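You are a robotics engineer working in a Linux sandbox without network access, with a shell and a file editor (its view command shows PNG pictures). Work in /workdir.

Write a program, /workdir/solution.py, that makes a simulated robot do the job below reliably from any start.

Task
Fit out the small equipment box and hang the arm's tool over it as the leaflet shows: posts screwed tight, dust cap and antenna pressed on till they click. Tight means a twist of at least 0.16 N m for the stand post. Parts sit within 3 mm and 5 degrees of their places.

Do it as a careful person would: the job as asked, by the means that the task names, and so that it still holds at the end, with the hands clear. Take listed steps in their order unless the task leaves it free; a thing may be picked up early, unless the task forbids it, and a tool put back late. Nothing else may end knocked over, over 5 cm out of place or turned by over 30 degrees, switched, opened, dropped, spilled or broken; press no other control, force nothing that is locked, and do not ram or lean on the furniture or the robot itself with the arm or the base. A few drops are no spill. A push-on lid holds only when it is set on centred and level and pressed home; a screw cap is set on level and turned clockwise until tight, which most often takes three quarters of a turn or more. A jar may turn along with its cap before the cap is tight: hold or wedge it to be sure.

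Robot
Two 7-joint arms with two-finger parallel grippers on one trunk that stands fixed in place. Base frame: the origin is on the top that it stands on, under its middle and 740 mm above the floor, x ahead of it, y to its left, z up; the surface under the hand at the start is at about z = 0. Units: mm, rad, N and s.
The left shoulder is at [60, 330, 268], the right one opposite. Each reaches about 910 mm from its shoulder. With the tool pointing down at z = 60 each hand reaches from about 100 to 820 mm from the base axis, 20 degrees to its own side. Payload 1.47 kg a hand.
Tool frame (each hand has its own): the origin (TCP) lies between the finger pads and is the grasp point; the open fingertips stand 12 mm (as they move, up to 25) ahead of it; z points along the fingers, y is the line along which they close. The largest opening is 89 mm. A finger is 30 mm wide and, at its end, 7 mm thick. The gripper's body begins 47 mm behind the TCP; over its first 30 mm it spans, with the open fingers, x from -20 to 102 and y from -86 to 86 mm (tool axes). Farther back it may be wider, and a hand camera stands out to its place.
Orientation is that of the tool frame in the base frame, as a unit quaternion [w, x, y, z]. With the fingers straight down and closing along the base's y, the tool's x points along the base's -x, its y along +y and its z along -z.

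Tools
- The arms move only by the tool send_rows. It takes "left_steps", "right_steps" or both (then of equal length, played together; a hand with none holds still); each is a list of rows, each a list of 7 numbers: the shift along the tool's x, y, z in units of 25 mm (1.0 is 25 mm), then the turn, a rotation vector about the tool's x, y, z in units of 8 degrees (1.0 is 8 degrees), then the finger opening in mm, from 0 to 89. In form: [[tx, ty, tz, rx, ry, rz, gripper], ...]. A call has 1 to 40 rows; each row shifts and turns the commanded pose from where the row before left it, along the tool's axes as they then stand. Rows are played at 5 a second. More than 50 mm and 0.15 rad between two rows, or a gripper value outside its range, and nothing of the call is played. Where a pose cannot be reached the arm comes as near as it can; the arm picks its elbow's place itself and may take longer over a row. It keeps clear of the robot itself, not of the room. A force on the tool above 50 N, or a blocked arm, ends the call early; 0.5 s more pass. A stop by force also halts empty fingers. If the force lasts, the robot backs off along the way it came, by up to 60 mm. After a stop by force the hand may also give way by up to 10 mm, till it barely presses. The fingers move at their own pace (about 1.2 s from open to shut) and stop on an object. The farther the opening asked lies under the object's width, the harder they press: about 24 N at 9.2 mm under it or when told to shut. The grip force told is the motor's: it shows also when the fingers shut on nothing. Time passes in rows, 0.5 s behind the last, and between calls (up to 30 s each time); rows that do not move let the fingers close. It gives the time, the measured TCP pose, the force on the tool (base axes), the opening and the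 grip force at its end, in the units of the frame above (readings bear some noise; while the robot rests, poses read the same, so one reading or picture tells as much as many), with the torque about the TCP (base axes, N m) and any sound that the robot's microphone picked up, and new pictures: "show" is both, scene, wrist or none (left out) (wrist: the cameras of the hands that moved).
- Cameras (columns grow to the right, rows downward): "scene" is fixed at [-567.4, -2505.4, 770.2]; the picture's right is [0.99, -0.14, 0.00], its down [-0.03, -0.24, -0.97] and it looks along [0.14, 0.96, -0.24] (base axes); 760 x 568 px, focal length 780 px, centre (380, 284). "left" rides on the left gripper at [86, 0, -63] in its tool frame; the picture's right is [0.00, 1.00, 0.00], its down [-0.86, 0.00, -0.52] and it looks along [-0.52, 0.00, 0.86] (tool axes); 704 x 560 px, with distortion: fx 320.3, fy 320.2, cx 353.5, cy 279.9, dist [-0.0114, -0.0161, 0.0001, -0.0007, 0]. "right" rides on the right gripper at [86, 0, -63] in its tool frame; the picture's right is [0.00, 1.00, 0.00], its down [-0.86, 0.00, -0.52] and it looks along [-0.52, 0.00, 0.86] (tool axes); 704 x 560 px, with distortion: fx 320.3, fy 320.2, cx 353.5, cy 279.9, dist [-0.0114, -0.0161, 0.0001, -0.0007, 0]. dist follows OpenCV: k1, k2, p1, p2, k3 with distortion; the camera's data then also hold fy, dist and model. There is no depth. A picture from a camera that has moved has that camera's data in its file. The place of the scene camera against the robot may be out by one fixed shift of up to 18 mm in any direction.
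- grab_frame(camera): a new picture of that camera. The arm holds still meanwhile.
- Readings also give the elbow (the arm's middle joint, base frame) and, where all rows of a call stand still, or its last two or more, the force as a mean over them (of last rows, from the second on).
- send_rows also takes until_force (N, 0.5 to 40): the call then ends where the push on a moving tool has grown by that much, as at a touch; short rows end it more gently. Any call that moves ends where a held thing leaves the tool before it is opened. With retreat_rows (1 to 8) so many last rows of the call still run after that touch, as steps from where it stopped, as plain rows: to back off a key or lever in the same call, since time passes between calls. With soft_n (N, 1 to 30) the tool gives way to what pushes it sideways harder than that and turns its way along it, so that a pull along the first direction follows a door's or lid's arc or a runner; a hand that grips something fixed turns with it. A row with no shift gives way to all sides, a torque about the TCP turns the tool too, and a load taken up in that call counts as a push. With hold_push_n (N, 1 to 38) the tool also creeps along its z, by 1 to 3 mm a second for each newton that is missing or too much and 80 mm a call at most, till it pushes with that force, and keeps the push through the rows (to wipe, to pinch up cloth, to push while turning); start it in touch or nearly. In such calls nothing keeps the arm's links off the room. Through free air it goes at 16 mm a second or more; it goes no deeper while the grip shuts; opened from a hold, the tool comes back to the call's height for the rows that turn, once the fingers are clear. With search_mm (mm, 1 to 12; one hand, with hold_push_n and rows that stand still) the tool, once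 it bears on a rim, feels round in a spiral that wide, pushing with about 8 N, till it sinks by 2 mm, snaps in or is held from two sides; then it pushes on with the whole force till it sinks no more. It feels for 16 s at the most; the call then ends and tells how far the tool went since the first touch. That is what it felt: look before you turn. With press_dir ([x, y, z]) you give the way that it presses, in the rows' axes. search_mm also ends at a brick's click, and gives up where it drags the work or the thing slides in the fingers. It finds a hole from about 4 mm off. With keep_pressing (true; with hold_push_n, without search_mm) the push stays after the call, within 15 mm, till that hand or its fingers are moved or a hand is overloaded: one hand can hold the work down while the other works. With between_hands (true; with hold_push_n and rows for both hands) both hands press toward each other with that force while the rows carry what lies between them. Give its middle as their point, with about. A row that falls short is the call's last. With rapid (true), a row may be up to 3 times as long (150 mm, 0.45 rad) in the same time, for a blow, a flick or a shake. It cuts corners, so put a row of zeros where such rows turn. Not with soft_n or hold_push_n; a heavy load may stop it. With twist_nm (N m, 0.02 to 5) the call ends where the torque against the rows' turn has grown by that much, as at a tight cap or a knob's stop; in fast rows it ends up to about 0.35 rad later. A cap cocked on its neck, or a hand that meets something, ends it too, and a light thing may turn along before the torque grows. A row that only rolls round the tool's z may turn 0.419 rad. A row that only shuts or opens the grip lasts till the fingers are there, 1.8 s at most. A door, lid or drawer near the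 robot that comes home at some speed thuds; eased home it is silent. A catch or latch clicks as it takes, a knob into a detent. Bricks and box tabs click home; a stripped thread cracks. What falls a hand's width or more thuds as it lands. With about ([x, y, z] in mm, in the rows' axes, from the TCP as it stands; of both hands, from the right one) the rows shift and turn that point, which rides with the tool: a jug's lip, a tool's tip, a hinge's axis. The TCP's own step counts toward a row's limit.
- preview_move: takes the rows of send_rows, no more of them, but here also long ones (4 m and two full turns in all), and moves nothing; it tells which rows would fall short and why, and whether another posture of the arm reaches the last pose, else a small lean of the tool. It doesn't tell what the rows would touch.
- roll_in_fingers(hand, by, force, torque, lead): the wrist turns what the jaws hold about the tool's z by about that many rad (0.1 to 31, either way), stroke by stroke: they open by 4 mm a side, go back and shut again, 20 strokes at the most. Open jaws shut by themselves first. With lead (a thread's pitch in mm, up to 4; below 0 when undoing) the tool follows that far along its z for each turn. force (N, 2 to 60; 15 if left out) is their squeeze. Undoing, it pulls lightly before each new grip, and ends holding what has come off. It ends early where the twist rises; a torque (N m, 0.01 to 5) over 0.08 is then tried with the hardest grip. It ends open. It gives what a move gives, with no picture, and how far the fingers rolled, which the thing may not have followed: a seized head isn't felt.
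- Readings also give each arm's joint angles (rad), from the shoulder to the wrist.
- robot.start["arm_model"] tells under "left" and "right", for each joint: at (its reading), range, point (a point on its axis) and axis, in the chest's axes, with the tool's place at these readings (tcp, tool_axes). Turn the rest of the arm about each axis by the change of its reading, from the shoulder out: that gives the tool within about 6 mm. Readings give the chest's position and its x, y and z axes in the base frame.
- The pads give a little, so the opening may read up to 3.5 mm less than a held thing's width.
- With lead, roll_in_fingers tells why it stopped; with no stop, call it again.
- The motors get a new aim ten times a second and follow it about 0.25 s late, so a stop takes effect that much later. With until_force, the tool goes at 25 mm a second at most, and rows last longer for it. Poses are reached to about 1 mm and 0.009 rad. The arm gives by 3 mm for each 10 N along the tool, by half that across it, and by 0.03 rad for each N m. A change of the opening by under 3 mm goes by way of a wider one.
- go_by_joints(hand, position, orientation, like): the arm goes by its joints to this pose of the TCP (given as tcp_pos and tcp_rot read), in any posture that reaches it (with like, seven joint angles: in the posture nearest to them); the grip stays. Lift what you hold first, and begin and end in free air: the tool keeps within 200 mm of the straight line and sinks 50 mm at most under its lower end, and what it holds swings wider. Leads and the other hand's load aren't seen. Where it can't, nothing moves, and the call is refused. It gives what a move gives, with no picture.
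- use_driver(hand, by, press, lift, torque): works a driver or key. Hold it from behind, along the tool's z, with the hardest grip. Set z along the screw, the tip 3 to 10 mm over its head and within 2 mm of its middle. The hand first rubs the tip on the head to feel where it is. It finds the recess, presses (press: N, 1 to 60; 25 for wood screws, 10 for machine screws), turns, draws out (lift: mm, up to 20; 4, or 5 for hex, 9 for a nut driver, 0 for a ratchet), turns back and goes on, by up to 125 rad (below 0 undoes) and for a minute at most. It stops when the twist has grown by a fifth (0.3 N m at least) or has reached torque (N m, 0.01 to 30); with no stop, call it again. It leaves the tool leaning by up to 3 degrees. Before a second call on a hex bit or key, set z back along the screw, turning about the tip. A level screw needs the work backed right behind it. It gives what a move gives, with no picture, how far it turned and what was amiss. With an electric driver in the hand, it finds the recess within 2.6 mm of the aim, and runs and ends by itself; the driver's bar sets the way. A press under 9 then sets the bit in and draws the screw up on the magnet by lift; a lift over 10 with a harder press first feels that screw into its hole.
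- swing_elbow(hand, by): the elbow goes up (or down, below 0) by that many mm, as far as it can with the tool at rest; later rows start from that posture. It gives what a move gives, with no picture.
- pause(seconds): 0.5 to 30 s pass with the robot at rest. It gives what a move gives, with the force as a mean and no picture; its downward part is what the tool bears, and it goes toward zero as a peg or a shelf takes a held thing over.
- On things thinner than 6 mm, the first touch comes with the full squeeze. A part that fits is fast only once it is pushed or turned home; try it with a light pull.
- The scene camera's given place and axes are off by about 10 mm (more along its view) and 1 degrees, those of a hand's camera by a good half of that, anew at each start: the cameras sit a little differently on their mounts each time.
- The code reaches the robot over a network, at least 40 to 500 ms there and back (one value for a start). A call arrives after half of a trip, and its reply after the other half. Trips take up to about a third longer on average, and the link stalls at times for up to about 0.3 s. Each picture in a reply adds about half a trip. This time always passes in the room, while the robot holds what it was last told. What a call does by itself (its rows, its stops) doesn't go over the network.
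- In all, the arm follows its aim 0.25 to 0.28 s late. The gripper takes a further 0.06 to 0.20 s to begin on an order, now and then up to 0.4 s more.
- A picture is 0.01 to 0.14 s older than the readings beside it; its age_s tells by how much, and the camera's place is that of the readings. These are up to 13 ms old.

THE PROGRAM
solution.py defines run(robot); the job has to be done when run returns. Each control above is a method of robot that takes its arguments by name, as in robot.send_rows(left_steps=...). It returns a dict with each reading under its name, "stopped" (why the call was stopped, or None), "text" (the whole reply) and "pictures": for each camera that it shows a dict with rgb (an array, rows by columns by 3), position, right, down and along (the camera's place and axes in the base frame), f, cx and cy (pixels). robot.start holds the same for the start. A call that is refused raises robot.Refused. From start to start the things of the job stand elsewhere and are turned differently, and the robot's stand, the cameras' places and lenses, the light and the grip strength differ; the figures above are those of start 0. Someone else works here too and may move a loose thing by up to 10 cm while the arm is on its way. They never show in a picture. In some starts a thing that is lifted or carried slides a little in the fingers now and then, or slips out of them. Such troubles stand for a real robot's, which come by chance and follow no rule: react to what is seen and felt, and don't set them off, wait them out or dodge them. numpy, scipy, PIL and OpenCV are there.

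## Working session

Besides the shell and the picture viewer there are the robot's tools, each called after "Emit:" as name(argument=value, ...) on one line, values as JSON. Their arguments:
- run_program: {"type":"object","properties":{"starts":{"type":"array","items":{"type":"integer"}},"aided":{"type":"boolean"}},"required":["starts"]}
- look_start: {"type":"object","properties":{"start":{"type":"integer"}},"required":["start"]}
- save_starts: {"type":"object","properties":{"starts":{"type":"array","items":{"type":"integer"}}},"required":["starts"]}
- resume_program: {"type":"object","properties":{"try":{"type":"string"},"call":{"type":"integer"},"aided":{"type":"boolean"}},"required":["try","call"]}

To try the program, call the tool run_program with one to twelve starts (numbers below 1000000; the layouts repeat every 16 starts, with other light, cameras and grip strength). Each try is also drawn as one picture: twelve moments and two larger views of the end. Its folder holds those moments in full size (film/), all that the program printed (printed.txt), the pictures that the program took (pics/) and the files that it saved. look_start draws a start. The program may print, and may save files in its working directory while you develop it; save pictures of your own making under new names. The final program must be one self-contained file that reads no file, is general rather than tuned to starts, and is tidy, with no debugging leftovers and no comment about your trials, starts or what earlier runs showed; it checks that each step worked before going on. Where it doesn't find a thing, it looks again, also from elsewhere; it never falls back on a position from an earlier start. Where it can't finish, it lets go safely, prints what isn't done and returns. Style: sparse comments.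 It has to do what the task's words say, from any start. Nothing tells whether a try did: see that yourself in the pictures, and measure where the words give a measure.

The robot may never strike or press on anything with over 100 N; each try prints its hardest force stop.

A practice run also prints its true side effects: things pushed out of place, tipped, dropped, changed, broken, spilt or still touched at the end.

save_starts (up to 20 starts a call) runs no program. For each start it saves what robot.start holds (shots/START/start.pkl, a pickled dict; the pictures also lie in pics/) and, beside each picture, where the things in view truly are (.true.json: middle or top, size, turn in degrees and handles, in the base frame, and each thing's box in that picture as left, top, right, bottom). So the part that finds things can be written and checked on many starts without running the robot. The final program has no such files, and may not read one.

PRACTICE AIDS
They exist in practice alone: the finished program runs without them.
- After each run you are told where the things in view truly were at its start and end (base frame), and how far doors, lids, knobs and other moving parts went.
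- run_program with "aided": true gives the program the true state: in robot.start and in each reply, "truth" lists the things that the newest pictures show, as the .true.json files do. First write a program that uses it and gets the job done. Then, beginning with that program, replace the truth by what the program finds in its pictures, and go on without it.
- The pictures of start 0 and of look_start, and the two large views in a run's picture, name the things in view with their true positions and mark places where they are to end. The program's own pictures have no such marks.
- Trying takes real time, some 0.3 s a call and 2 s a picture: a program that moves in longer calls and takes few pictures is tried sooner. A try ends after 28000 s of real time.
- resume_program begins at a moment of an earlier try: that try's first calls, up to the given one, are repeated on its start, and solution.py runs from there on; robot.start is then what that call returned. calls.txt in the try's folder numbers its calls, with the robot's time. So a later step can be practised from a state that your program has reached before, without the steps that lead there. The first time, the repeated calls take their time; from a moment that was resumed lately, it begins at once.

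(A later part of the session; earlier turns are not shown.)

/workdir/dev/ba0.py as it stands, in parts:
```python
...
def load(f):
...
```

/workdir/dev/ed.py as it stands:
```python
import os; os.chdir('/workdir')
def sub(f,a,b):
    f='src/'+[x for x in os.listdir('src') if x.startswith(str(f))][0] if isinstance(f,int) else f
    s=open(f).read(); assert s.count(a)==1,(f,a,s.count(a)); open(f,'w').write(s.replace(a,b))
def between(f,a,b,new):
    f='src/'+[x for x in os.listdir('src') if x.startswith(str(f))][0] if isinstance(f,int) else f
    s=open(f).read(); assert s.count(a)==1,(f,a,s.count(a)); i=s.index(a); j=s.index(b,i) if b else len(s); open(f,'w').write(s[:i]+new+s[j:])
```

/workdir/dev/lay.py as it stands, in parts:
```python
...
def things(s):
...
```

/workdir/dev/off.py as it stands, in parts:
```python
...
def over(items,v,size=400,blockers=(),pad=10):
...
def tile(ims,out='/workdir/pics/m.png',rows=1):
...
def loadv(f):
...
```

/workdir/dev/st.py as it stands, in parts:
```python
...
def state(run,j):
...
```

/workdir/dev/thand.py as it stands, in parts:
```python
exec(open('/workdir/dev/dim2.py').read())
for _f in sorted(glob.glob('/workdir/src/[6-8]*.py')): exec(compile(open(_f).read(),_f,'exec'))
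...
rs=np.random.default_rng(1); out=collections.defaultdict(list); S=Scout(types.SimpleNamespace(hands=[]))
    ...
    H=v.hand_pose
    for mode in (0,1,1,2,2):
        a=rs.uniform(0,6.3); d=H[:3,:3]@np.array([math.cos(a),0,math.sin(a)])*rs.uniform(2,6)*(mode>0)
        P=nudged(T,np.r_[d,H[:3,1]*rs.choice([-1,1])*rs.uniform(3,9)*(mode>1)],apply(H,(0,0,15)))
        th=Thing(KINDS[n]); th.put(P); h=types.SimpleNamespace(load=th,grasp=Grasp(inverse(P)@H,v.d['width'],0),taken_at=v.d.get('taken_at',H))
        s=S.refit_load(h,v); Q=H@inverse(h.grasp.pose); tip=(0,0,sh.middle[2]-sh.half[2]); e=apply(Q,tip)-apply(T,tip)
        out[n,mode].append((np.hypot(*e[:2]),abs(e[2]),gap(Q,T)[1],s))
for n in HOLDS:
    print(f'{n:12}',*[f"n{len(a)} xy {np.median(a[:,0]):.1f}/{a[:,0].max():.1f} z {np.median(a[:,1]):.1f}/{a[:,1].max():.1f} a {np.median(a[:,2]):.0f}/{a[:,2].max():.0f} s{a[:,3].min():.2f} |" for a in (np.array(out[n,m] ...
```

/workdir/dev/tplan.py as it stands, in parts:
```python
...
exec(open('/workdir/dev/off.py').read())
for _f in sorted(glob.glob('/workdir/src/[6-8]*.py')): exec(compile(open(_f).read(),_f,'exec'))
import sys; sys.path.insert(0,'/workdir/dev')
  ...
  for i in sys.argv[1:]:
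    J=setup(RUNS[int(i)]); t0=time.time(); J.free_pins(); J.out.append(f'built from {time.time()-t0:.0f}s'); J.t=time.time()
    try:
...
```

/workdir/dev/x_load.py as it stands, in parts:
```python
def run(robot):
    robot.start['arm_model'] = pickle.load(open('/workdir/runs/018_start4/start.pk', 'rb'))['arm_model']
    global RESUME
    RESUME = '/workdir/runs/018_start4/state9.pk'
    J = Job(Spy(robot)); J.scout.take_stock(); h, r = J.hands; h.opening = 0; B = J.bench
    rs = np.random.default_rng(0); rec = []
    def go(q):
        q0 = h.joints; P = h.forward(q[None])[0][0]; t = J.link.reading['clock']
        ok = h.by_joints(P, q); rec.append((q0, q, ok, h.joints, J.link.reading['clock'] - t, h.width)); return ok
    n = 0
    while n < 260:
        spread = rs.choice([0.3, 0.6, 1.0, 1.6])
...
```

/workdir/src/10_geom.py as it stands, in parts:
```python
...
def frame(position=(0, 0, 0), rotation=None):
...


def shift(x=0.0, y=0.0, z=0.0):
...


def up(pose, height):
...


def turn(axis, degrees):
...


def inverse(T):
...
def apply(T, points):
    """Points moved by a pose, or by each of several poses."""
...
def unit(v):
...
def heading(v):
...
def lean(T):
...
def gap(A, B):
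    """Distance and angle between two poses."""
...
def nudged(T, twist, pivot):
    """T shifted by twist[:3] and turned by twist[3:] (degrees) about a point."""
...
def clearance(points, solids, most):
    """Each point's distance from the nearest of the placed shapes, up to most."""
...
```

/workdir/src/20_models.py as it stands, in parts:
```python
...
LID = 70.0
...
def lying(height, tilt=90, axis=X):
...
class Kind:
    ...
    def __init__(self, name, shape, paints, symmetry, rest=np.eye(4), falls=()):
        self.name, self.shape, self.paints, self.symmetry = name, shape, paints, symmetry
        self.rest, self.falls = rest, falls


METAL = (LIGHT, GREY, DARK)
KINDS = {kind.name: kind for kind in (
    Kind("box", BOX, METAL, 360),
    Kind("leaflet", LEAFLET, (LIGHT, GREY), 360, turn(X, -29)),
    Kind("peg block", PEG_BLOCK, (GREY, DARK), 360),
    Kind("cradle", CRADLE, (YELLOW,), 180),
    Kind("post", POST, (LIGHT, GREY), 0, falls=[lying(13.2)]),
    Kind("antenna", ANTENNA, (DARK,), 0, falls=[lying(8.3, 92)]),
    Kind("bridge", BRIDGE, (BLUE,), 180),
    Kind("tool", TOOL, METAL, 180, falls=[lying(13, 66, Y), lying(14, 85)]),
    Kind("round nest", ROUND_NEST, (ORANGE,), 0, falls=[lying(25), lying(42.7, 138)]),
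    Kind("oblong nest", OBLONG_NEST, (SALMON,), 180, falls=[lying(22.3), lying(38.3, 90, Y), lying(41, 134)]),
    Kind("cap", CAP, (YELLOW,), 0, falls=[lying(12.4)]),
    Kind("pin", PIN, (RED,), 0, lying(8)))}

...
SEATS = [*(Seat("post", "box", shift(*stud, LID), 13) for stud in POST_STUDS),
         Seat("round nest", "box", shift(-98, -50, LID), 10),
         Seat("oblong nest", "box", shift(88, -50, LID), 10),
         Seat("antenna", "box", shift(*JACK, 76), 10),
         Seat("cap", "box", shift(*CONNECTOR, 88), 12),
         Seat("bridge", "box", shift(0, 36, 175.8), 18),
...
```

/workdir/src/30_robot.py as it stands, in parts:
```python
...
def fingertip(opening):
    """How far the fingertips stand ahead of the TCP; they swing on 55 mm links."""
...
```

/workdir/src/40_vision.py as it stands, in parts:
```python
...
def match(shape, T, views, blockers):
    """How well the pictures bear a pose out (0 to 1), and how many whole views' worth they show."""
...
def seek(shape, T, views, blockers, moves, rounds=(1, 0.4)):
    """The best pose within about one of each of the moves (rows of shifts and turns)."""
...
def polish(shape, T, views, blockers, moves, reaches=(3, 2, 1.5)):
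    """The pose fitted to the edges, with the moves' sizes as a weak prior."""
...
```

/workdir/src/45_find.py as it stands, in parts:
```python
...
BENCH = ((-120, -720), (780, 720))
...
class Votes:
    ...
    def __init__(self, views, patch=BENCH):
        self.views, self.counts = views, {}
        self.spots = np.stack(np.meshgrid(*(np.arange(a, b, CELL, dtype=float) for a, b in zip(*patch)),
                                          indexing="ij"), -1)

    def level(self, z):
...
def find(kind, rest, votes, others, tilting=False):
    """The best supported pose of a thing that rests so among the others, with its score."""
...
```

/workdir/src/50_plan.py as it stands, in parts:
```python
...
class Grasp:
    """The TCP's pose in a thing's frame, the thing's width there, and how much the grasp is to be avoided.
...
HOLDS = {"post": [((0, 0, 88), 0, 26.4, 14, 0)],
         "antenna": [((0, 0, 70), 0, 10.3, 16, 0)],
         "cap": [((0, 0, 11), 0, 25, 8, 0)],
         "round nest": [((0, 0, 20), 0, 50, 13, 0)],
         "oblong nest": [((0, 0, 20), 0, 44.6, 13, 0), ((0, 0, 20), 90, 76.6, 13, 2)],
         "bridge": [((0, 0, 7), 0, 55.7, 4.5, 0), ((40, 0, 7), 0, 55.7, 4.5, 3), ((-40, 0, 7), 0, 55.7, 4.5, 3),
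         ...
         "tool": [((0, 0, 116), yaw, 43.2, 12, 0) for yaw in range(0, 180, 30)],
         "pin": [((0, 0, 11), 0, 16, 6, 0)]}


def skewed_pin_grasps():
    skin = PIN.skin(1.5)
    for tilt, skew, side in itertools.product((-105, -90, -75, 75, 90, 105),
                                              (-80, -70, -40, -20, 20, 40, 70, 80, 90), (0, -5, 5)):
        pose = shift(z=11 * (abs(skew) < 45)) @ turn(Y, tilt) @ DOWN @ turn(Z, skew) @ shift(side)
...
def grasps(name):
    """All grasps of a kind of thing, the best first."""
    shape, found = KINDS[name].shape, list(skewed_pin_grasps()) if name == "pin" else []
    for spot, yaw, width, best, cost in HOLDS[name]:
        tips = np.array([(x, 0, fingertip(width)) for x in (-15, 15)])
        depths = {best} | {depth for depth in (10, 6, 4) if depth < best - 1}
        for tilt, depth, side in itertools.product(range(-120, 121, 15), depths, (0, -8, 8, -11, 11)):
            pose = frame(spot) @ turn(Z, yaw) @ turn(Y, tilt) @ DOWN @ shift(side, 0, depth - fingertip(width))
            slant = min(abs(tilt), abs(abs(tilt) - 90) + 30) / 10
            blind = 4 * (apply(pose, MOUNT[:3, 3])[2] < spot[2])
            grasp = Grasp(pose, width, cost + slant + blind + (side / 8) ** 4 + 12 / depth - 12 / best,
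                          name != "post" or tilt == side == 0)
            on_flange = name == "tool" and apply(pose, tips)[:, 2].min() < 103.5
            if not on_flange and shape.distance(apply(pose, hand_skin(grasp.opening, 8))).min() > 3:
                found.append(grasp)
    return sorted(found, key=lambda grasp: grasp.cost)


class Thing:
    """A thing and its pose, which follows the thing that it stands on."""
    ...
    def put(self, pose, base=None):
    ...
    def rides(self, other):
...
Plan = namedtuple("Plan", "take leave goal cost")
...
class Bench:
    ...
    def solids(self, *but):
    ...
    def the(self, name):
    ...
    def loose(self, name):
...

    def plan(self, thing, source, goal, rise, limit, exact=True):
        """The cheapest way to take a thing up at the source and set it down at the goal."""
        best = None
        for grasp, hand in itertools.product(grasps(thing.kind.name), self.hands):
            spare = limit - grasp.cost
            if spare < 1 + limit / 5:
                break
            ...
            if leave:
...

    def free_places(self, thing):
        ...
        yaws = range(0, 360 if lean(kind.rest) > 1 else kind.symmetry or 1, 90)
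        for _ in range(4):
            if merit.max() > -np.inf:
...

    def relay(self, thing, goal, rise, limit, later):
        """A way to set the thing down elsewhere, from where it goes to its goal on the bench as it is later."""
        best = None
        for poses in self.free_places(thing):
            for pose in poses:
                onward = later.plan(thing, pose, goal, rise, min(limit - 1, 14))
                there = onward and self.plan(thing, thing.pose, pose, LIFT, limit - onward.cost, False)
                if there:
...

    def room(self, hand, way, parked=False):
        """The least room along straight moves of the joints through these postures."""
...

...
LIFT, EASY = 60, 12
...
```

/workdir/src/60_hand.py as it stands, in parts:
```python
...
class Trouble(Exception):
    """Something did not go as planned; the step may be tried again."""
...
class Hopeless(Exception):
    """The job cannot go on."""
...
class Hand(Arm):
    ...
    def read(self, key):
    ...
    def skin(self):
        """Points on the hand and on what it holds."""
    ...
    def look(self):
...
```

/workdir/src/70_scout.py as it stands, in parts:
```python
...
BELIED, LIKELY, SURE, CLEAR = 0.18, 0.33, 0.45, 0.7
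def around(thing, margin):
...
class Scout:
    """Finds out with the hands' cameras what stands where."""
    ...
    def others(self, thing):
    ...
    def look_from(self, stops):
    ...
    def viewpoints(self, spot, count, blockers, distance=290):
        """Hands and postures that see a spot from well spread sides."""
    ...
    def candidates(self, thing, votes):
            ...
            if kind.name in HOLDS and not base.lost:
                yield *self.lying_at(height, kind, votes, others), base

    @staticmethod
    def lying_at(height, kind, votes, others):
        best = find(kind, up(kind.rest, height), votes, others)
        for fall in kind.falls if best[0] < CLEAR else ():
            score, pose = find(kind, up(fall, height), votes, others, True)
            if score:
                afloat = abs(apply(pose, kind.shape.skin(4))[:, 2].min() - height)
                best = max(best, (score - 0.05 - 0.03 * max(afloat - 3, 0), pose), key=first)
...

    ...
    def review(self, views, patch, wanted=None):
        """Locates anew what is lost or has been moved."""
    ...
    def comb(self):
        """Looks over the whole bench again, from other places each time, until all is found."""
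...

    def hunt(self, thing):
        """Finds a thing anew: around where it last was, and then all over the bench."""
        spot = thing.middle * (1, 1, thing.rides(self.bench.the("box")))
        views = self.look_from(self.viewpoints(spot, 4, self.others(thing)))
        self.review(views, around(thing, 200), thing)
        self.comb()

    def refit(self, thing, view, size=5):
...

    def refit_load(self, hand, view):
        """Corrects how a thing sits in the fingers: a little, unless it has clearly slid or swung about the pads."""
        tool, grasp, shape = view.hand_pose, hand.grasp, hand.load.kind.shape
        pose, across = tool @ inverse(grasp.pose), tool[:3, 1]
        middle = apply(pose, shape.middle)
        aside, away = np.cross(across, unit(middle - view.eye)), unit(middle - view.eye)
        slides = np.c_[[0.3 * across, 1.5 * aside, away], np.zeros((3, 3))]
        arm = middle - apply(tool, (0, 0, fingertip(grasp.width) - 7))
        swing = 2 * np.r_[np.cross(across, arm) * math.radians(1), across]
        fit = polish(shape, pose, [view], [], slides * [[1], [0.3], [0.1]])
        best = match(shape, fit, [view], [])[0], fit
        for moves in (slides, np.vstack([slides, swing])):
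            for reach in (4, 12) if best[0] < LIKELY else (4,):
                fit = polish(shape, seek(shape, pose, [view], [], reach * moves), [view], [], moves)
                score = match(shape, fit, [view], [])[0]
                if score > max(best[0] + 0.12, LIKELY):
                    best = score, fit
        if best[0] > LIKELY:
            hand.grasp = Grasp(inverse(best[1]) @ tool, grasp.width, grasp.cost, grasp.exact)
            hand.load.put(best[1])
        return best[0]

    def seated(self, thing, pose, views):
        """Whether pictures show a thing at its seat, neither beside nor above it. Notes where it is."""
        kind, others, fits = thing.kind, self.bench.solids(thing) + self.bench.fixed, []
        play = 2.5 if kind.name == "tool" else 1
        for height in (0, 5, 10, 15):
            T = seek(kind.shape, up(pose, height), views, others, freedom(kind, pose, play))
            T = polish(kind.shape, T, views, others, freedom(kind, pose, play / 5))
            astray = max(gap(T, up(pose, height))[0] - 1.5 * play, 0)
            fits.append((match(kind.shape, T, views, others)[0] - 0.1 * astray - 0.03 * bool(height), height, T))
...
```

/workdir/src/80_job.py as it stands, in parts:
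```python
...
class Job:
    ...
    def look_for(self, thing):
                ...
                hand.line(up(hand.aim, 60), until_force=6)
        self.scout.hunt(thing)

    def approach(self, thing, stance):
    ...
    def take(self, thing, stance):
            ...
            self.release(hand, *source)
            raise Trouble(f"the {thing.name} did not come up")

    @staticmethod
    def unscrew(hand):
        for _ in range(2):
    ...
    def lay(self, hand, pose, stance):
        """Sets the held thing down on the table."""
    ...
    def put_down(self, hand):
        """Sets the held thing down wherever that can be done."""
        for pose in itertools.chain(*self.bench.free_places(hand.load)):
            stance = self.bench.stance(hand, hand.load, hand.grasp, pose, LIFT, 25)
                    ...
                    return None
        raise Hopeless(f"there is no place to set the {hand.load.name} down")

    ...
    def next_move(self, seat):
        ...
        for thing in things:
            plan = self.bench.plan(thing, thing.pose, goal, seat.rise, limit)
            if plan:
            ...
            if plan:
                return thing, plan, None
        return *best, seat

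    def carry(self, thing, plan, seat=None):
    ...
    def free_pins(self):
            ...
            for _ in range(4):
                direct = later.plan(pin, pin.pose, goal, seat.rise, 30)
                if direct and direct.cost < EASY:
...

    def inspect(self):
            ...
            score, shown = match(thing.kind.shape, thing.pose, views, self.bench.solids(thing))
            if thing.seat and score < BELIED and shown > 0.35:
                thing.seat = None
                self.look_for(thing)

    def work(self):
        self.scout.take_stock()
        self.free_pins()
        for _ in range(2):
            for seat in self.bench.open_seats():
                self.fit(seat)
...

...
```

View /workdir/pics/m.png

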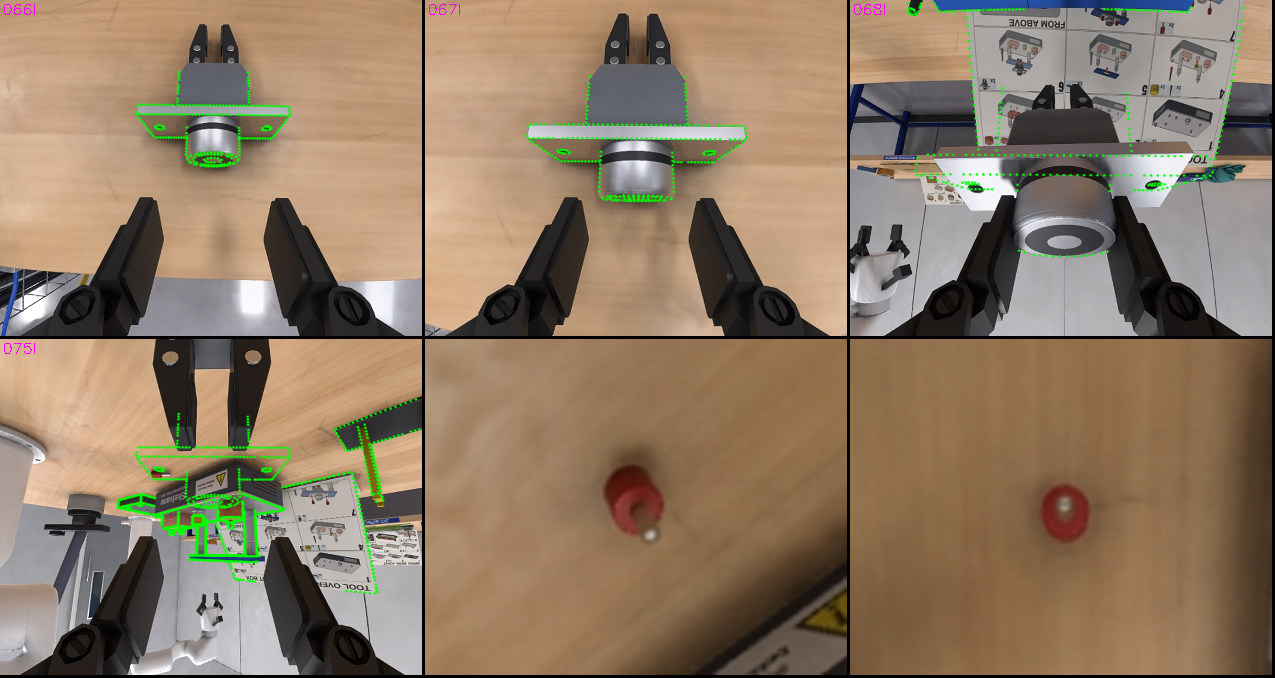

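```bash
cd /workdir; export OMP_NUM_THREADS=1 OPENBLAS_NUM_THREADS=1; cp -r src /tmp/src_028; cat > /tmp/e.py <<'E'
exec(open('/workdir/dev/ed.py').read())
between(70,'    def refit_load(self','    def seated(','''    def refit_load(self, hand, view):
        """Corrects how a thing sits in the fingers: a little, unless it has clearly slid or swung about the pads."""
        tool, grasp, shape = view.hand_pose, hand.grasp, hand.load.kind.shape
        pose, across = tool @ inverse(grasp.pose), tool[:3, 1]
        pads = apply(tool, (0, 0, fingertip(grasp.width) - 7))

        def moves(T, swing):
            middle = apply(T, shape.middle)
            away = unit(middle - view.eye)
            slides = np.c_[[0.3 * across, 1.5 * np.cross(across, away), away], np.zeros((3, 3))]
            swings = [2 * np.r_[np.cross(across, middle - pads) * math.radians(1), across]]
            return np.vstack([slides, swings]) if swing else slides

        fit = polish(shape, pose, [view], [], moves(pose, False) * [[1], [0.3], [0.1]])
        best = match(shape, fit, [view], [])[0], fit
        near = [(0, False, 4), (0, True, 4), (0, False, 12)]
        for angle, swing, reach in near + [(angle, True, 6) for angle in range(-60, 61, 12)]:
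            if reach > 4 and best[0] > SURE:
                break
            T = nudged(pose, np.r_[0, 0, 0, angle * across], pads)
            fit = polish(shape, seek(shape, T, [view], [], reach * moves(T, swing)), [view], [], moves(T, swing))
            score = match(shape, fit, [view], [])[0]
            if score > max(best[0] + 0.12, LIKELY):
                best = score, fit
        if best[0] > LIKELY:
            hand.grasp = Grasp(inverse(best[1]) @ tool, grasp.width, grasp.cost, grasp.exact)
            hand.load.put(best[1])
        return best[0]

''')
s=open('dev/thand.py').read()
s=s.replace("(0,1,1,2,2)","(0,1,2,3)").replace("rs.uniform(3,9)*(mode>1)","(rs.uniform(3,9) if mode<3 else rs.uniform(12,50))*(mode>1)").replace("range(3)","range(4)").replace("rs.uniform(2,6)","rs.uniform(2,8)")
s=s.replace("{np.median(a[:,0]):.1f}/{a[:,0].max():.1f}","{np.median(a[:,0]):.1f}/{a[:,0].max():.0f} bad{(a[:,0]>3).sum()}").replace("z {np.median(a[:,1]):.1f}/{a[:,1].max():.1f} a {np.median(a[:,2]):.0f}/{a[:,2].max():.0f}","z{a[:,1].max():.0f} a{a[:,2].max():.0f}")
open('dev/thand.py','w').write(s)
E
python /tmp/e.py; grep -n "def runviews" -A8 dev/dim2.py; time python dev/thand.py 028_start34 028_start35 028_start36 028_start40 028_start43 028_start46 028_start48 028_start54
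```

```text
33:def runviews(run,a=0,b=999):
34-    return [loadv(f) for f in sorted(glob.glob(f'/workdir/runs/{run}*/v*.pk')) if a<=int(f.split('/')[-1][1:4])<=b]
post         n20 xy 0.1/1 bad0 z1 a1 s0.48 | n20 xy 0.5/1 bad0 z2 a0 s0.48 | n20 xy 0.6/2 bad0 z4 a5 s0.46 | n20 xy 0.6/2 bad0 z4 a3 s0.51 |
antenna      n14 xy 0.1/2 bad0 z3 a8 s0.53 | n14 xy 0.5/3 bad0 z9 a6 s0.49 | n14 xy 1.9/7 bad2 z9 a9 s0.45 | n14 xy 4.1/61 bad7 z69 a92 s0.49 |
cap          n16 xy 0.1/1 bad0 z1 a1 s0.47 | n16 xy 0.5/1 bad0 z1 a2 s0.48 | n16 xy 0.5/2 bad0 z1 a7 s0.49 | n16 xy 0.9/12 bad1 z10 a113 s0.48 |
round nest   n14 xy 0.1/1 bad0 z1 a0 s0.49 | n14 xy 0.4/1 bad0 z1 a0 s0.53 | n14 xy 0.4/1 bad0 z1 a2 s0.53 | n14 xy 0.7/3 bad0 z3 a2 s0.46 |
oblong nest  n13 xy 0.1/1 bad0 z1 a0 s0.51 | n13 xy 0.2/1 bad0 z1 a0 s0.56 | n13 xy 0.3/5 bad1 z3 a7 s0.62 | n13 xy 3.0/14 bad7 z14 a38 s0.46 |
bridge       n16 xy 0.2/2 bad0 z1 a1 s0.60 | n16 xy 0.6/2 bad0 z1 a1 s0.54 | n16 xy 0.5/4 bad1 z2 a2 s0.65 | n16 xy 0.9/22 bad5 z16 a48 s0.48 |
tool         n15 xy 0.1/12 bad2 z2 a5 s0.34 | n15 xy 0.3/13 bad2 z5 a5 s0.03 | n15 xy 0.8/11 bad2 z3 a5 s0.20 | n15 xy 1.6/91 bad3 z47 a49 s0.04 |
pin          n27 xy 0.1/22 bad1 z18 a40 s0.45 | n27 xy 0.7/2 bad0 z3 a0 s0.47 | n27 xy 1.1/3 bad2 z4 a9 s0.45 | n27 xy 2.0/32 bad8 z12 a44 s0.42 |
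real	0m48.346s
user	0m38.219s
sys	0m6.460s
```

```bash
cd /workdir; export OMP_NUM_THREADS=1 OPENBLAS_NUM_THREADS=1; cat > /tmp/e.py <<'E'
exec(open('/workdir/dev/ed.py').read())
between(70,'''        fit = polish(shape, pose, [view], [], moves(pose, False)''','''        if best[0] > LIKELY:
            hand.grasp''','''        def fitted(angle, swing, reach):
            T = nudged(pose, np.r_[0, 0, 0, angle * across], pads)
            T = polish(shape, seek(shape, T, [view], [], reach * moves(T, swing)), [view], [], moves(T, swing))
            return match(shape, T, [view], [])[0] - 0.002 * gap(T, pose)[1], T

        fit = polish(shape, pose, [view], [], moves(pose, False) * [[1], [0.3], [0.1]])
        best = match(shape, fit, [view], [])[0], fit
        wide = [(0, False, 12)] + [(angle, True, 6) for angle in range(-60, 61, 10)]
        for tries, gain in (([(0, False, 4)], 0.12), ([(0, True, 4)], 0.11), (wide, 0.15)):
            found = max((fitted(*way) for way in tries), key=first)
            if found[0] > max(best[0] + gain, LIKELY):
                best = found
''')
s=open('dev/thand.py').read()
s=s.replace("        out[n,mode].append","        if mode<2 and np.hypot(*e[:2])>3: print(r,v.name,n,mode,e,round(s,2),round(match(sh,T,[v],[])[0],2),t['yaw'],heading(T[:3,0]))\n        out[n,mode].append")
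open('dev/thand.py','w').write(s)
E
python /tmp/e.py; time python dev/thand.py 028_start34 028_start35 028_start36 028_start40 028_start43 028_start46 028_start48 028_start54
```

```text
028_start43 054l tool 1 [-4.79 -2.75  5.42] 0.03 0.14 87.0 -90.12451854762186
028_start43 055l tool 0 [ 4.52  3.68 -1.03] 0.33 0.14 87.0 -90.13228247901934
post         n20 xy 0.1/1 bad0 z2 a1 s0.48 | n20 xy 0.5/1 bad0 z2 a0 s0.48 | n20 xy 0.6/2 bad0 z4 a5 s0.44 | n20 xy 0.6/1 bad0 z3 a2 s0.44 |
antenna      n14 xy 0.1/2 bad0 z3 a8 s0.53 | n14 xy 0.4/3 bad0 z4 a6 s0.55 | n14 xy 1.6/3 bad0 z9 a9 s0.50 | n14 xy 1.5/13 bad1 z5 a20 s0.54 |
cap          n16 xy 0.1/1 bad0 z1 a1 s0.47 | n16 xy 0.5/1 bad0 z1 a2 s0.48 | n16 xy 0.5/2 bad0 z1 a7 s0.47 | n16 xy 0.5/19 bad1 z3 a44 s0.33 |
round nest   n14 xy 0.1/1 bad0 z1 a0 s0.49 | n14 xy 0.4/1 bad0 z1 a0 s0.53 | n14 xy 0.4/1 bad0 z1 a2 s0.52 | n14 xy 0.5/8 bad1 z6 a32 s0.34 |
oblong nest  n13 xy 0.1/1 bad0 z1 a0 s0.51 | n13 xy 0.2/1 bad0 z1 a0 s0.56 | n13 xy 0.3/5 bad1 z3 a7 s0.61 | n13 xy 0.2/2 bad0 z5 a38 s0.46 |
bridge       n16 xy 0.2/2 bad0 z1 a1 s0.60 | n16 xy 0.6/2 bad0 z1 a1 s0.54 | n16 xy 0.5/4 bad1 z2 a2 s0.64 | n16 xy 0.4/3 bad0 z2 a1 s0.56 |
tool         n15 xy 0.1/6 bad1 z1 a3 s0.16 | n15 xy 0.3/6 bad1 z5 a0 s0.03 | n15 xy 0.8/14 bad2 z3 a6 s0.13 | n15 xy 0.6/91 bad2 z47 a49 s0.04 |
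pin          n27 xy 0.1/2 bad0 z2 a7 s0.44 | n27 xy 0.7/2 bad0 z3 a0 s0.47 | n27 xy 1.1/3 bad2 z4 a9 s0.45 | n27 xy 1.5/35 bad9 z12 a46 s0.41 |
real	2m13.743s
user	2m8.260s
sys	0m4.765s
```

```bash
cd /workdir; export OMP_NUM_THREADS=1 OPENBLAS_NUM_THREADS=1; grep -A22 "carry tool" runs/028_start43/log.txt | grep -v go_b | cut -c1-170; cat > /tmp/e.py <<'E'
exec(open('/workdir/dev/ed.py').read())
sub(70,'''            swings = [2 * np.r_[np.cross(across, middle - pads) * math.radians(1), across]]
            return np.vstack([slides, swings]) if swing else slides
''','''            swings = [2 * np.r_[np.cross(across, middle - pads) * math.radians(1), across]]
            spins = [np.r_[0, 0, 0, T[:3, 2]]] * (hand.load.name == "tool")
            return np.vstack([slides, *swings, *spins]) if swing else slides
''')
E
python /tmp/e.py; cat > /tmp/a.py <<'E'
exec(open('/workdir/dev/dim2.py').read())
for _f in sorted(glob.glob('/workdir/src/[6-8]*.py')): exec(compile(open(_f).read(),_f,'exec'))
import types
S=Scout(types.SimpleNamespace(hands=[])); ims=[]
for r,ns in (('028_start43',('054','055')),('028_start45',('068','069','070','072','074'))):
  for n in ns:
    v=loadv(f'/workdir/runs/{r}/v{n}'); sh,T=v.held; H=v.hand_pose
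    th=Thing(KINDS['tool']); th.put(T); h=types.SimpleNamespace(load=th,grasp=Grasp(inverse(T)@H,v.d['width'],0))
    s=S.refit_load(h,v); t=[t for t in v.d['truth'] if t['name'].endswith('tool')][0]
    print(n,round(s,2),t['centre']-th.middle,t['yaw'],t['tilt'],round(heading(th.pose[:3,0])),round(lean(th.pose)))
    if n in ('054','068'): ims.append(over([(sh,th.pose)],v))
tile(ims)
E
python /tmp/a.py
```

```text
+ carry tool (184.6 329.2 0) y90 l0 left tilt 30 w43 cost 4.2+2.4+0.4   #236 cpu 104
. #237 send l t574 (344.9 -0.1 279.1) F(0.8 -0.2 -0.2) w52.6 
- 052l refit tool 0.66 by (-0.1 -0.1 0) true(0.5 -0.1 -0.2) y-90
. #240 send l t580 (199 335.8 159.1) F(0.5 0.1 0.4) w52.6 
- 053l refit tool 0.63 by (0 0.5 0) true(0.5 -0.5 -0.2) y-90
. #242 send l t582 (190.7 332.2 143.3) F(0.3 0.7 -0.5) w52.6 
. #243 send l t583 (184 329.5 132.1) F(0.2 -0.3 0.5) w52.6 
. #244 send l t585 (184.3 329.3 132.3) F(0.5 0.5 1.1) w43.3 
. #245 send l t588 (184.3 330.4 193.8) F(0 -0.3 -4.2) w43.3 
! 054l inhand 0.16 (was 0.14) (0 0 0)/0.0 true(-0.8 0.7 -0.9) y87 tilt1
. 054l confirm box True by (0 0 0) true(0.7 -0.1 0) y-90
. 054l confirm bridge True by (0 0 0) true(0.5 -0.1 -0.8) y-90
. #251 send l t599 (346.3 -39.7 335.6) F(0.4 0.3 -5.5) w43.1 
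! 055l inhand 0.15 (was 0.14) (0 0 0)/0.0 true(-0.1 -0.2 -1.5) y87 tilt1
. 055l confirm box True by (0 0 0) true(0.7 -0.1 0) y-90
. 055l confirm bridge True by (0 0 0) true(0.6 -0.1 -0.8) y-90
. #253 send l t600 (346.3 -39.5 328.4) F(0.3 0.6 -5.4) w43.1 
. #254 send l t602 (345.5 -39.9 324.4) F(-0.4 -1 -4.2) w43.1 
054 0.52 [-1.03 -0.23 -0.14] 87.0 1 -94 1
055 0.52 [-0.5  -0.42  0.3 ] 87.0 1 -94 1
068 0.6 [-0.09 -0.12  0.28] 46.0 29 -133 29
069 0.58 [ 0.16 -0.66 -0.27] 46.0 29 -133 29
070 0.67 [ 0.19  0.41 -0.23] 46.0 27 -134 27
072 0.66 [-0.34 -0.19 -0.36] 46.0 26 -134 26
074 0.71 [ 0.24  0.53 -0.3 ] 0.0 25 -179 25
```

```bash
cd /workdir; export OMP_NUM_THREADS=1 OPENBLAS_NUM_THREADS=1; cat > /tmp/e.py <<'E'
exec(open('/workdir/dev/ed.py').read())
sub(20,"falls=[lying(13, 66, Y), lying(14, 85)]),","falls=[lying(9.3, 82.5), lying(13, 66, Y), lying(130.4, 180)]),")
sub(20,"lying(41, 134)]","lying(42.2, 138)]")
sub(20,"falls=[lying(12.4)]),","falls=[lying(12.4), lying(20, 180)]),")
sub(20,"0, lying(8)))}","0, lying(8), [lying(20, 180)]))}")
sub(20,'''        self.rest, self.falls = rest, falls
''','''        self.rest, self.falls = rest, falls

    def leanings(self):
        """Poses in which it may lean on something, its lowest point on the level."""
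        for tilt, axis in itertools.product(range(10, 180, 25), (X, Y) if self.symmetry else (X,)):
            yield lying(-self.lowest(turn(axis, tilt)), tilt, axis)

    def lowest(self, pose):
        return apply(pose, self.shape.skin(4))[:, 2].min()
''')
sub(50,'''         "pin": [((0, 0, 11), 0, 16, 6, 0)]}
''','''         "pin": [((0, 0, 11), 0, 16, 6, 0)]}
# more such places, which serve only to turn a fallen thing over
SPARE_HOLDS = {"post": [((0, 0, 58), 0, 26, 14, 1)],
               "cap": [((0, 0, 4), 0, 25, 4, 4)],
               "tool": [((0, 0, 74), 0, 33.6, 12, 3), ((0, 0, 74), 90, 55.4, 12, 3)],
               "pin": [((0, 0, -10), 0, 5.6, 4, 8), ((0, 0, 4), 0, 16, 4, 8)]}
''')
sub(50,'''"antenna": [((0, 0, 70), 0, 10.3, 16, 0)],''','''"antenna": [((0, 0, 70), 0, 10.3, 16, 0), ((0, 0, 30), 0, 15.4, 6, 4)],''')
sub(50,'''"cap": [((0, 0, 11), 0, 25, 8, 0)],''','''"cap": [((0, 0, 11), 0, 25, 8, 0), ((0, 0, 15), 0, 25, 4, 4)],''')
sub(50,'''    for spot, yaw, width, best, cost in HOLDS[name]:
''','''    for hold in HOLDS[name] + SPARE_HOLDS.get(name, []):
        spot, yaw, width, best, cost = hold
''')
sub(50,"range(-120, 121, 15), depths","range(-165, 181, 15), depths")
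between(50,'''            grasp = Grasp(pose, width, cost + slant''','''            if not on_flange''','''            exact = hold in HOLDS[name] and (tilt == side == 0 if name == "post" else abs(tilt) <= 120)
            grasp = Grasp(pose, width, cost + slant + blind + (side / 8) ** 4 + 12 / depth - 12 / best, exact)
            on_flange = name == "tool" and spot[2] > 103.5 > apply(pose, tips)[:, 2].min()
''')
between(50,'    def plan(self, thing, source','    def relay(','''    def plan(self, thing, source, goals, rise, limit, exact=True):
        """The cheapest way to take a thing up at the source and set it down at one of the goals."""
        best = None
        for grasp, hand in itertools.product(grasps(thing.name), self.hands):
            if limit - grasp.cost < 1 + limit / 5:
                break
            take = (grasp.exact or not exact) and self.stance(hand, thing, grasp, source, LIFT, limit - grasp.cost)
            for goal in goals if take else ():
                leave = self.stance(hand, thing, grasp, goal, rise, limit - grasp.cost - take.cost)
                if leave:
                    limit = grasp.cost + take.cost + leave.cost
                    best = Plan(take, leave, goal, limit)
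        return best

    def free_places(self, thing, rest):
        """Roomy spots on the table, near the thing and within easy reach; for each, its poses there, resting so."""
        kind = thing.kind
        spots = np.mgrid[200:601:20, -560:561:20, 0:1].reshape(3, -1).T.astype(float)
        spots = spots[clearance(spots, [self.table], 1) < -80 - kind.shape.radius]
        room = clearance(spots + 20 * Z, self.solids(thing) + self.fixed, 85 + kind.shape.radius)
        reach = np.min([np.linalg.norm(spots - hand.foot[1][:3, 3], axis=1) for hand in self.hands], 0)
        merit = room - 0.1 * np.linalg.norm(spots - thing.middle, axis=1) - 0.3 * np.abs(reach - 350)
        merit[room < min(45 + kind.shape.radius, 20 + room.max() / 1.5)] = -np.inf
        yaws = range(0, 360 if lean(rest) > 1 else kind.symmetry or 1, 90)
        rest = frame(-apply(rest, kind.shape.middle) * (1, 1, 0)) @ rest
        for _ in range(4):
            if merit.max() > -np.inf:
                spot = spots[merit.argmax()]
                merit[np.linalg.norm(spots - spot, axis=1) < 200] = -np.inf
                yield [frame(spot) @ turn(Z, yaw) @ rest for yaw in yaws]

''')
sub(50,"for poses in self.free_places(thing):","for poses in self.free_places(thing, thing.kind.rest):")
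sub(50,"later.plan(thing, pose, goal, rise,","later.plan(thing, pose, [goal], rise,")
sub(50,"self.plan(thing, thing.pose, pose, LIFT, limit - onward.cost, False)","self.plan(thing, thing.pose, [pose], LIFT, limit - onward.cost, False)")
sub(50,'''    def room(self, hand, way''','''    def landings(self, thing):
        """Sets of free places for a thing, the most upright first, and how far it may drop into them."""
        rests = sorted((rest for rest in (thing.kind.rest, *thing.kind.falls) if lean(rest) < 100), key=lean)
        for drop, rest in itertools.product((0, 6), rests):
            if lean(rest) > 45 or not drop:
                yield [pose for poses in self.free_places(thing, rest) for pose in poses], drop

    def righting(self, thing):
        """A way to set a fallen thing down in the open, as near to upright as can be."""
        for poses, drop in self.landings(thing):
            plan = self.plan(thing, thing.pose, [up(pose, drop) for pose in poses], LIFT, 60, False)
            if plan:
                return plan._replace(goal=up(plan.goal, -drop))
        return None

    def room(self, hand, way''')
sub(70,'''                yield *self.lying_at(height, kind, votes, others), base
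''','''                yield *self.lying_at(height, kind, votes, others), base
        if kind.name in HOLDS and thing.local is not None and votes.patch is not BENCH:
            for base, height in ((None, 0), (box, LID)):
                found = (find(kind, up(pose, height), votes, others, True) for pose in kind.leanings())
                score, pose = max(found, key=first)
                yield score - 0.08, pose, base
''')
sub(70,"abs(apply(pose, kind.shape.skin(4))[:, 2].min() - height)","abs(kind.lowest(pose) - height)")
sub(45,"self.views, self.counts = views, {}","self.views, self.patch, self.counts = views, patch, {}")
sub(80,"self.bench.plan(thing, thing.pose, goal, seat.rise, limit)","self.bench.plan(thing, thing.pose, [goal], seat.rise, limit)")
sub(80,"later.plan(pin, pin.pose, goal, seat.rise, 30)","later.plan(pin, pin.pose, [goal], seat.rise, 30)")
sub(80,'''                return thing, plan, None
        return *best, seat
''','''                return thing, plan, None
        return (*best, seat) if best[1] else (things[0], self.bench.righting(things[0]), None)
''')
between(80,'''        for pose in itertools.chain(*self.bench.free_places(hand.load)):''','''        raise Hopeless(f"there is no place''','''        for poses, drop in self.bench.landings(hand.load):
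            for pose in poses:
                stance = self.bench.stance(hand, hand.load, hand.grasp, up(pose, drop), LIFT, 25)
                try:
                    if stance:
                        return self.lay(hand, pose, stance)
                except (Blocked, Changed):
                    if not hand.load:
                        return None
''')
sub(80,'''            raise Trouble(f"the {thing.name} did not come up")
''','''            raise Trouble(f"the {thing.name} did not come up")
        if lean(source[0]) > 20 and thing.name != "pin":
            self.scout.refit_load(hand, hand.look())
''')
between(80,'''            if thing.seat and score < BELIED''','''    def work(self)''','''            if thing.seat and score < BELIED and shown > 0.35:
                seat, pose, base = thing.seat, thing.pose, thing.base
                thing.seat = None
                self.scout.search_round(thing)
                if thing.lost or np.linalg.norm(thing.middle - apply(pose, thing.kind.shape.middle)) < 4:
                    thing.put(pose, base)
                    thing.seat = seat

''')
sub(70,'''    def hunt(self, thing):
        """Finds a thing anew: around where it last was, and then all over the bench."""
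        spot = thing.middle * (1, 1, thing.rides(self.bench.the("box")))
        views = self.look_from(self.viewpoints(spot, 4, self.others(thing)))
        self.review(views, around(thing, 200), thing)
        self.comb()
''','''    def search_round(self, thing):
        """Finds a thing anew around where it last was."""
        spot = thing.middle * (1, 1, thing.rides(self.bench.the("box")))
        views = self.look_from(self.viewpoints(spot, 5, self.others(thing)))
        self.review(views, around(thing, 200), thing)
''')
sub(80,"        self.scout.hunt(thing)\n","        self.scout.search_round(thing)\n        self.scout.comb()\n")
E
python /tmp/e.py; cat > dev/tfall.py <<'E'
exec(open('/workdir/dev/st.py').read())
rs=np.random.default_rng(int(sys.argv[1])); names=sys.argv[3:]
runs=[r for r in sorted(glob.glob('/workdir/runs/028_start*')) if os.path.exists(r+'/state9.pk')]
for j,seat in enumerate(SEATS):
    k=KINDS[seat.name]
    if j in (0,9) or names and k.name.split()[0] not in names: continue
    for rest in k.falls:
      for rep in range(int(sys.argv[2])):
        run=runs[rs.integers(len(runs))]; J=state(run.split('/')[-1],j); b=J.bench; th=b.loose(seat.name)[0]
        for o in b.loose(seat.name)[1:]: b.things.remove(o)
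        while True:
            s=rs.uniform(0,.7); p=th.middle*(1-s)+s*b.goal(seat)[:3,3]+rs.normal(0,50,3); T=shift(p[0],p[1])@turn(Z,rs.uniform(0,360))@rest
            P=apply(T,k.shape.skin(6))
            if clearance(P,b.solids(th)+b.fixed,5).min()>2 and clearance(P,[b.table],1).max()<-10: break
        th.put(T); out=[]; t0=time.time(); room=clearance(P,b.solids(th)+b.fixed,99).min()
        def carry(t,p,seat=None):
            out.append(f"{p.take.hand.name[0]} t{180-lean(p.take.grasp.pose):.0f} w{p.take.grasp.width} {p.take.grasp.cost:.0f}+{p.take.cost:.0f}+{p.leave.cost:.0f}"+('' if seat else f' ->l{lean(p.goal):.0f}'))
            t.put(p.goal,seat and b.the(seat.base)); t.seat=seat
        J.carry=carry
        try: J.fit(seat)
        except Hopeless: out.append('!!FAIL')
        print(f"{k.name[:6]} l{lean(rest):.0f} {run[-2:]} ({T[0,3]:.0f},{T[1,3]:.0f}) room {room:.0f}:",' | '.join(out),f'{time.time()-t0:.0f}s',flush=True)
E
(timeout 550 python dev/tfall.py 1 2 post round oblong > /tmp/f1.txt 2>&1 &); timeout 550 python dev/tfall.py 1 2 antenna cap tool pin > /tmp/f2.txt 2>&1; cat /tmp/f1.txt /tmp/f2.txt
```

```text
post l90 43 (386,-317) room 3: !!FAIL 10s
post l90 43 (397,-398) room 50: r t90 w26 3+0+2 ->l0 | r t0 w26 0+0+0 0s
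round  l90 35 (485,97) room 9: r t105 w50 6+3+0 ->l90 | r t30 w50 3+1+0 13s
round  l90 46 (193,127) room 3: !!FAIL 16s
round  l138 46 (121,140) room 32: !!FAIL 10s
round  l138 34 (488,319) room 9: l t105 w50 5+1+0 ->l90 | l t30 w50 3+2+1 49s
oblong l90 40 (167,-424) room 32: r t135 w77 11+8+1 ->l90 | r t60 w77 9+0+3 34s
oblong l90 35 (199,-231) room 12: r t75 w77 10+5+0 ->l90 | r t30 w77 7+1+6 32s
oblong l90 46 (276,-154) room 6: r t30 w45 5+4+2 1s
oblong l90 34 (207,35) room 19: l t90 w45 4+2+0 ->l90 | l t60 w45 8+1+3 40s
oblong l138 35 (228,-222) room 5: r t90 w77 9+5+0 ->l90 | r t30 w77 7+3+6 34s
oblong l138 35 (188,-153) room 30: l t135 w77 11+1+1 ->l90 | l t90 w77 5+0+0 ->l90 | l t90 w77 5+0+0 ->l90 | l t90 w77 5+0+0 ->l90 | l t90 w77 5+0+0 ->l90 | l t90 w77 5+0+0 ->l90 | l t90 w77 5+0+0 ->l90 | l t90 w77 5+0+0 ->l90 | !!FAIL 296s
antenn l92 43 (374,-202) room 4: !!FAIL 1s
antenn l92 43 (379,-214) room 3: !!FAIL 1s
cap l90 36 (206,168) room 55: l t105 w25 6+5+0 ->l90 | l t75 w25 7+0+5 45s
cap l90 43 (173,98) room 36: l t75 w25 7+9+6 27s
cap l180 48 (520,161) room 32: l t120 w25 15+1+0 ->l90 | l t30 w25 4+1+1 62s
cap l180 36 (247,45) room 11: r t150 w25 17+6+2 ->l90 | l t75 w25 7+2+5 36s
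tool l82 34 (201,187) room 60: l t60 w43 7+3+1 1s
tool l82 47 (307,325) room 5: l t75 w43 6+0+2 0s
tool l66 35 (164,165) room 40: l t45 w43 6+5+1 0s
tool l66 36 (194,133) room 57: l t90 w34 6+4+0 ->l66 | l t15 w43 2+2+0 10s
tool l180 35 (210,107) room 52: l t135 w34 11+1+1 ->l66 | l t45 w43 6+0+1 13s
tool l180 34 (138,189) room 42: l t135 w34 11+0+1 ->l66 | l t15 w43 4+2+0 8s
pin l180 54 (364,-362) room 17: l t150 w6 25+5+2 ->l90 | r t90 w16 7+3+3 139s
```

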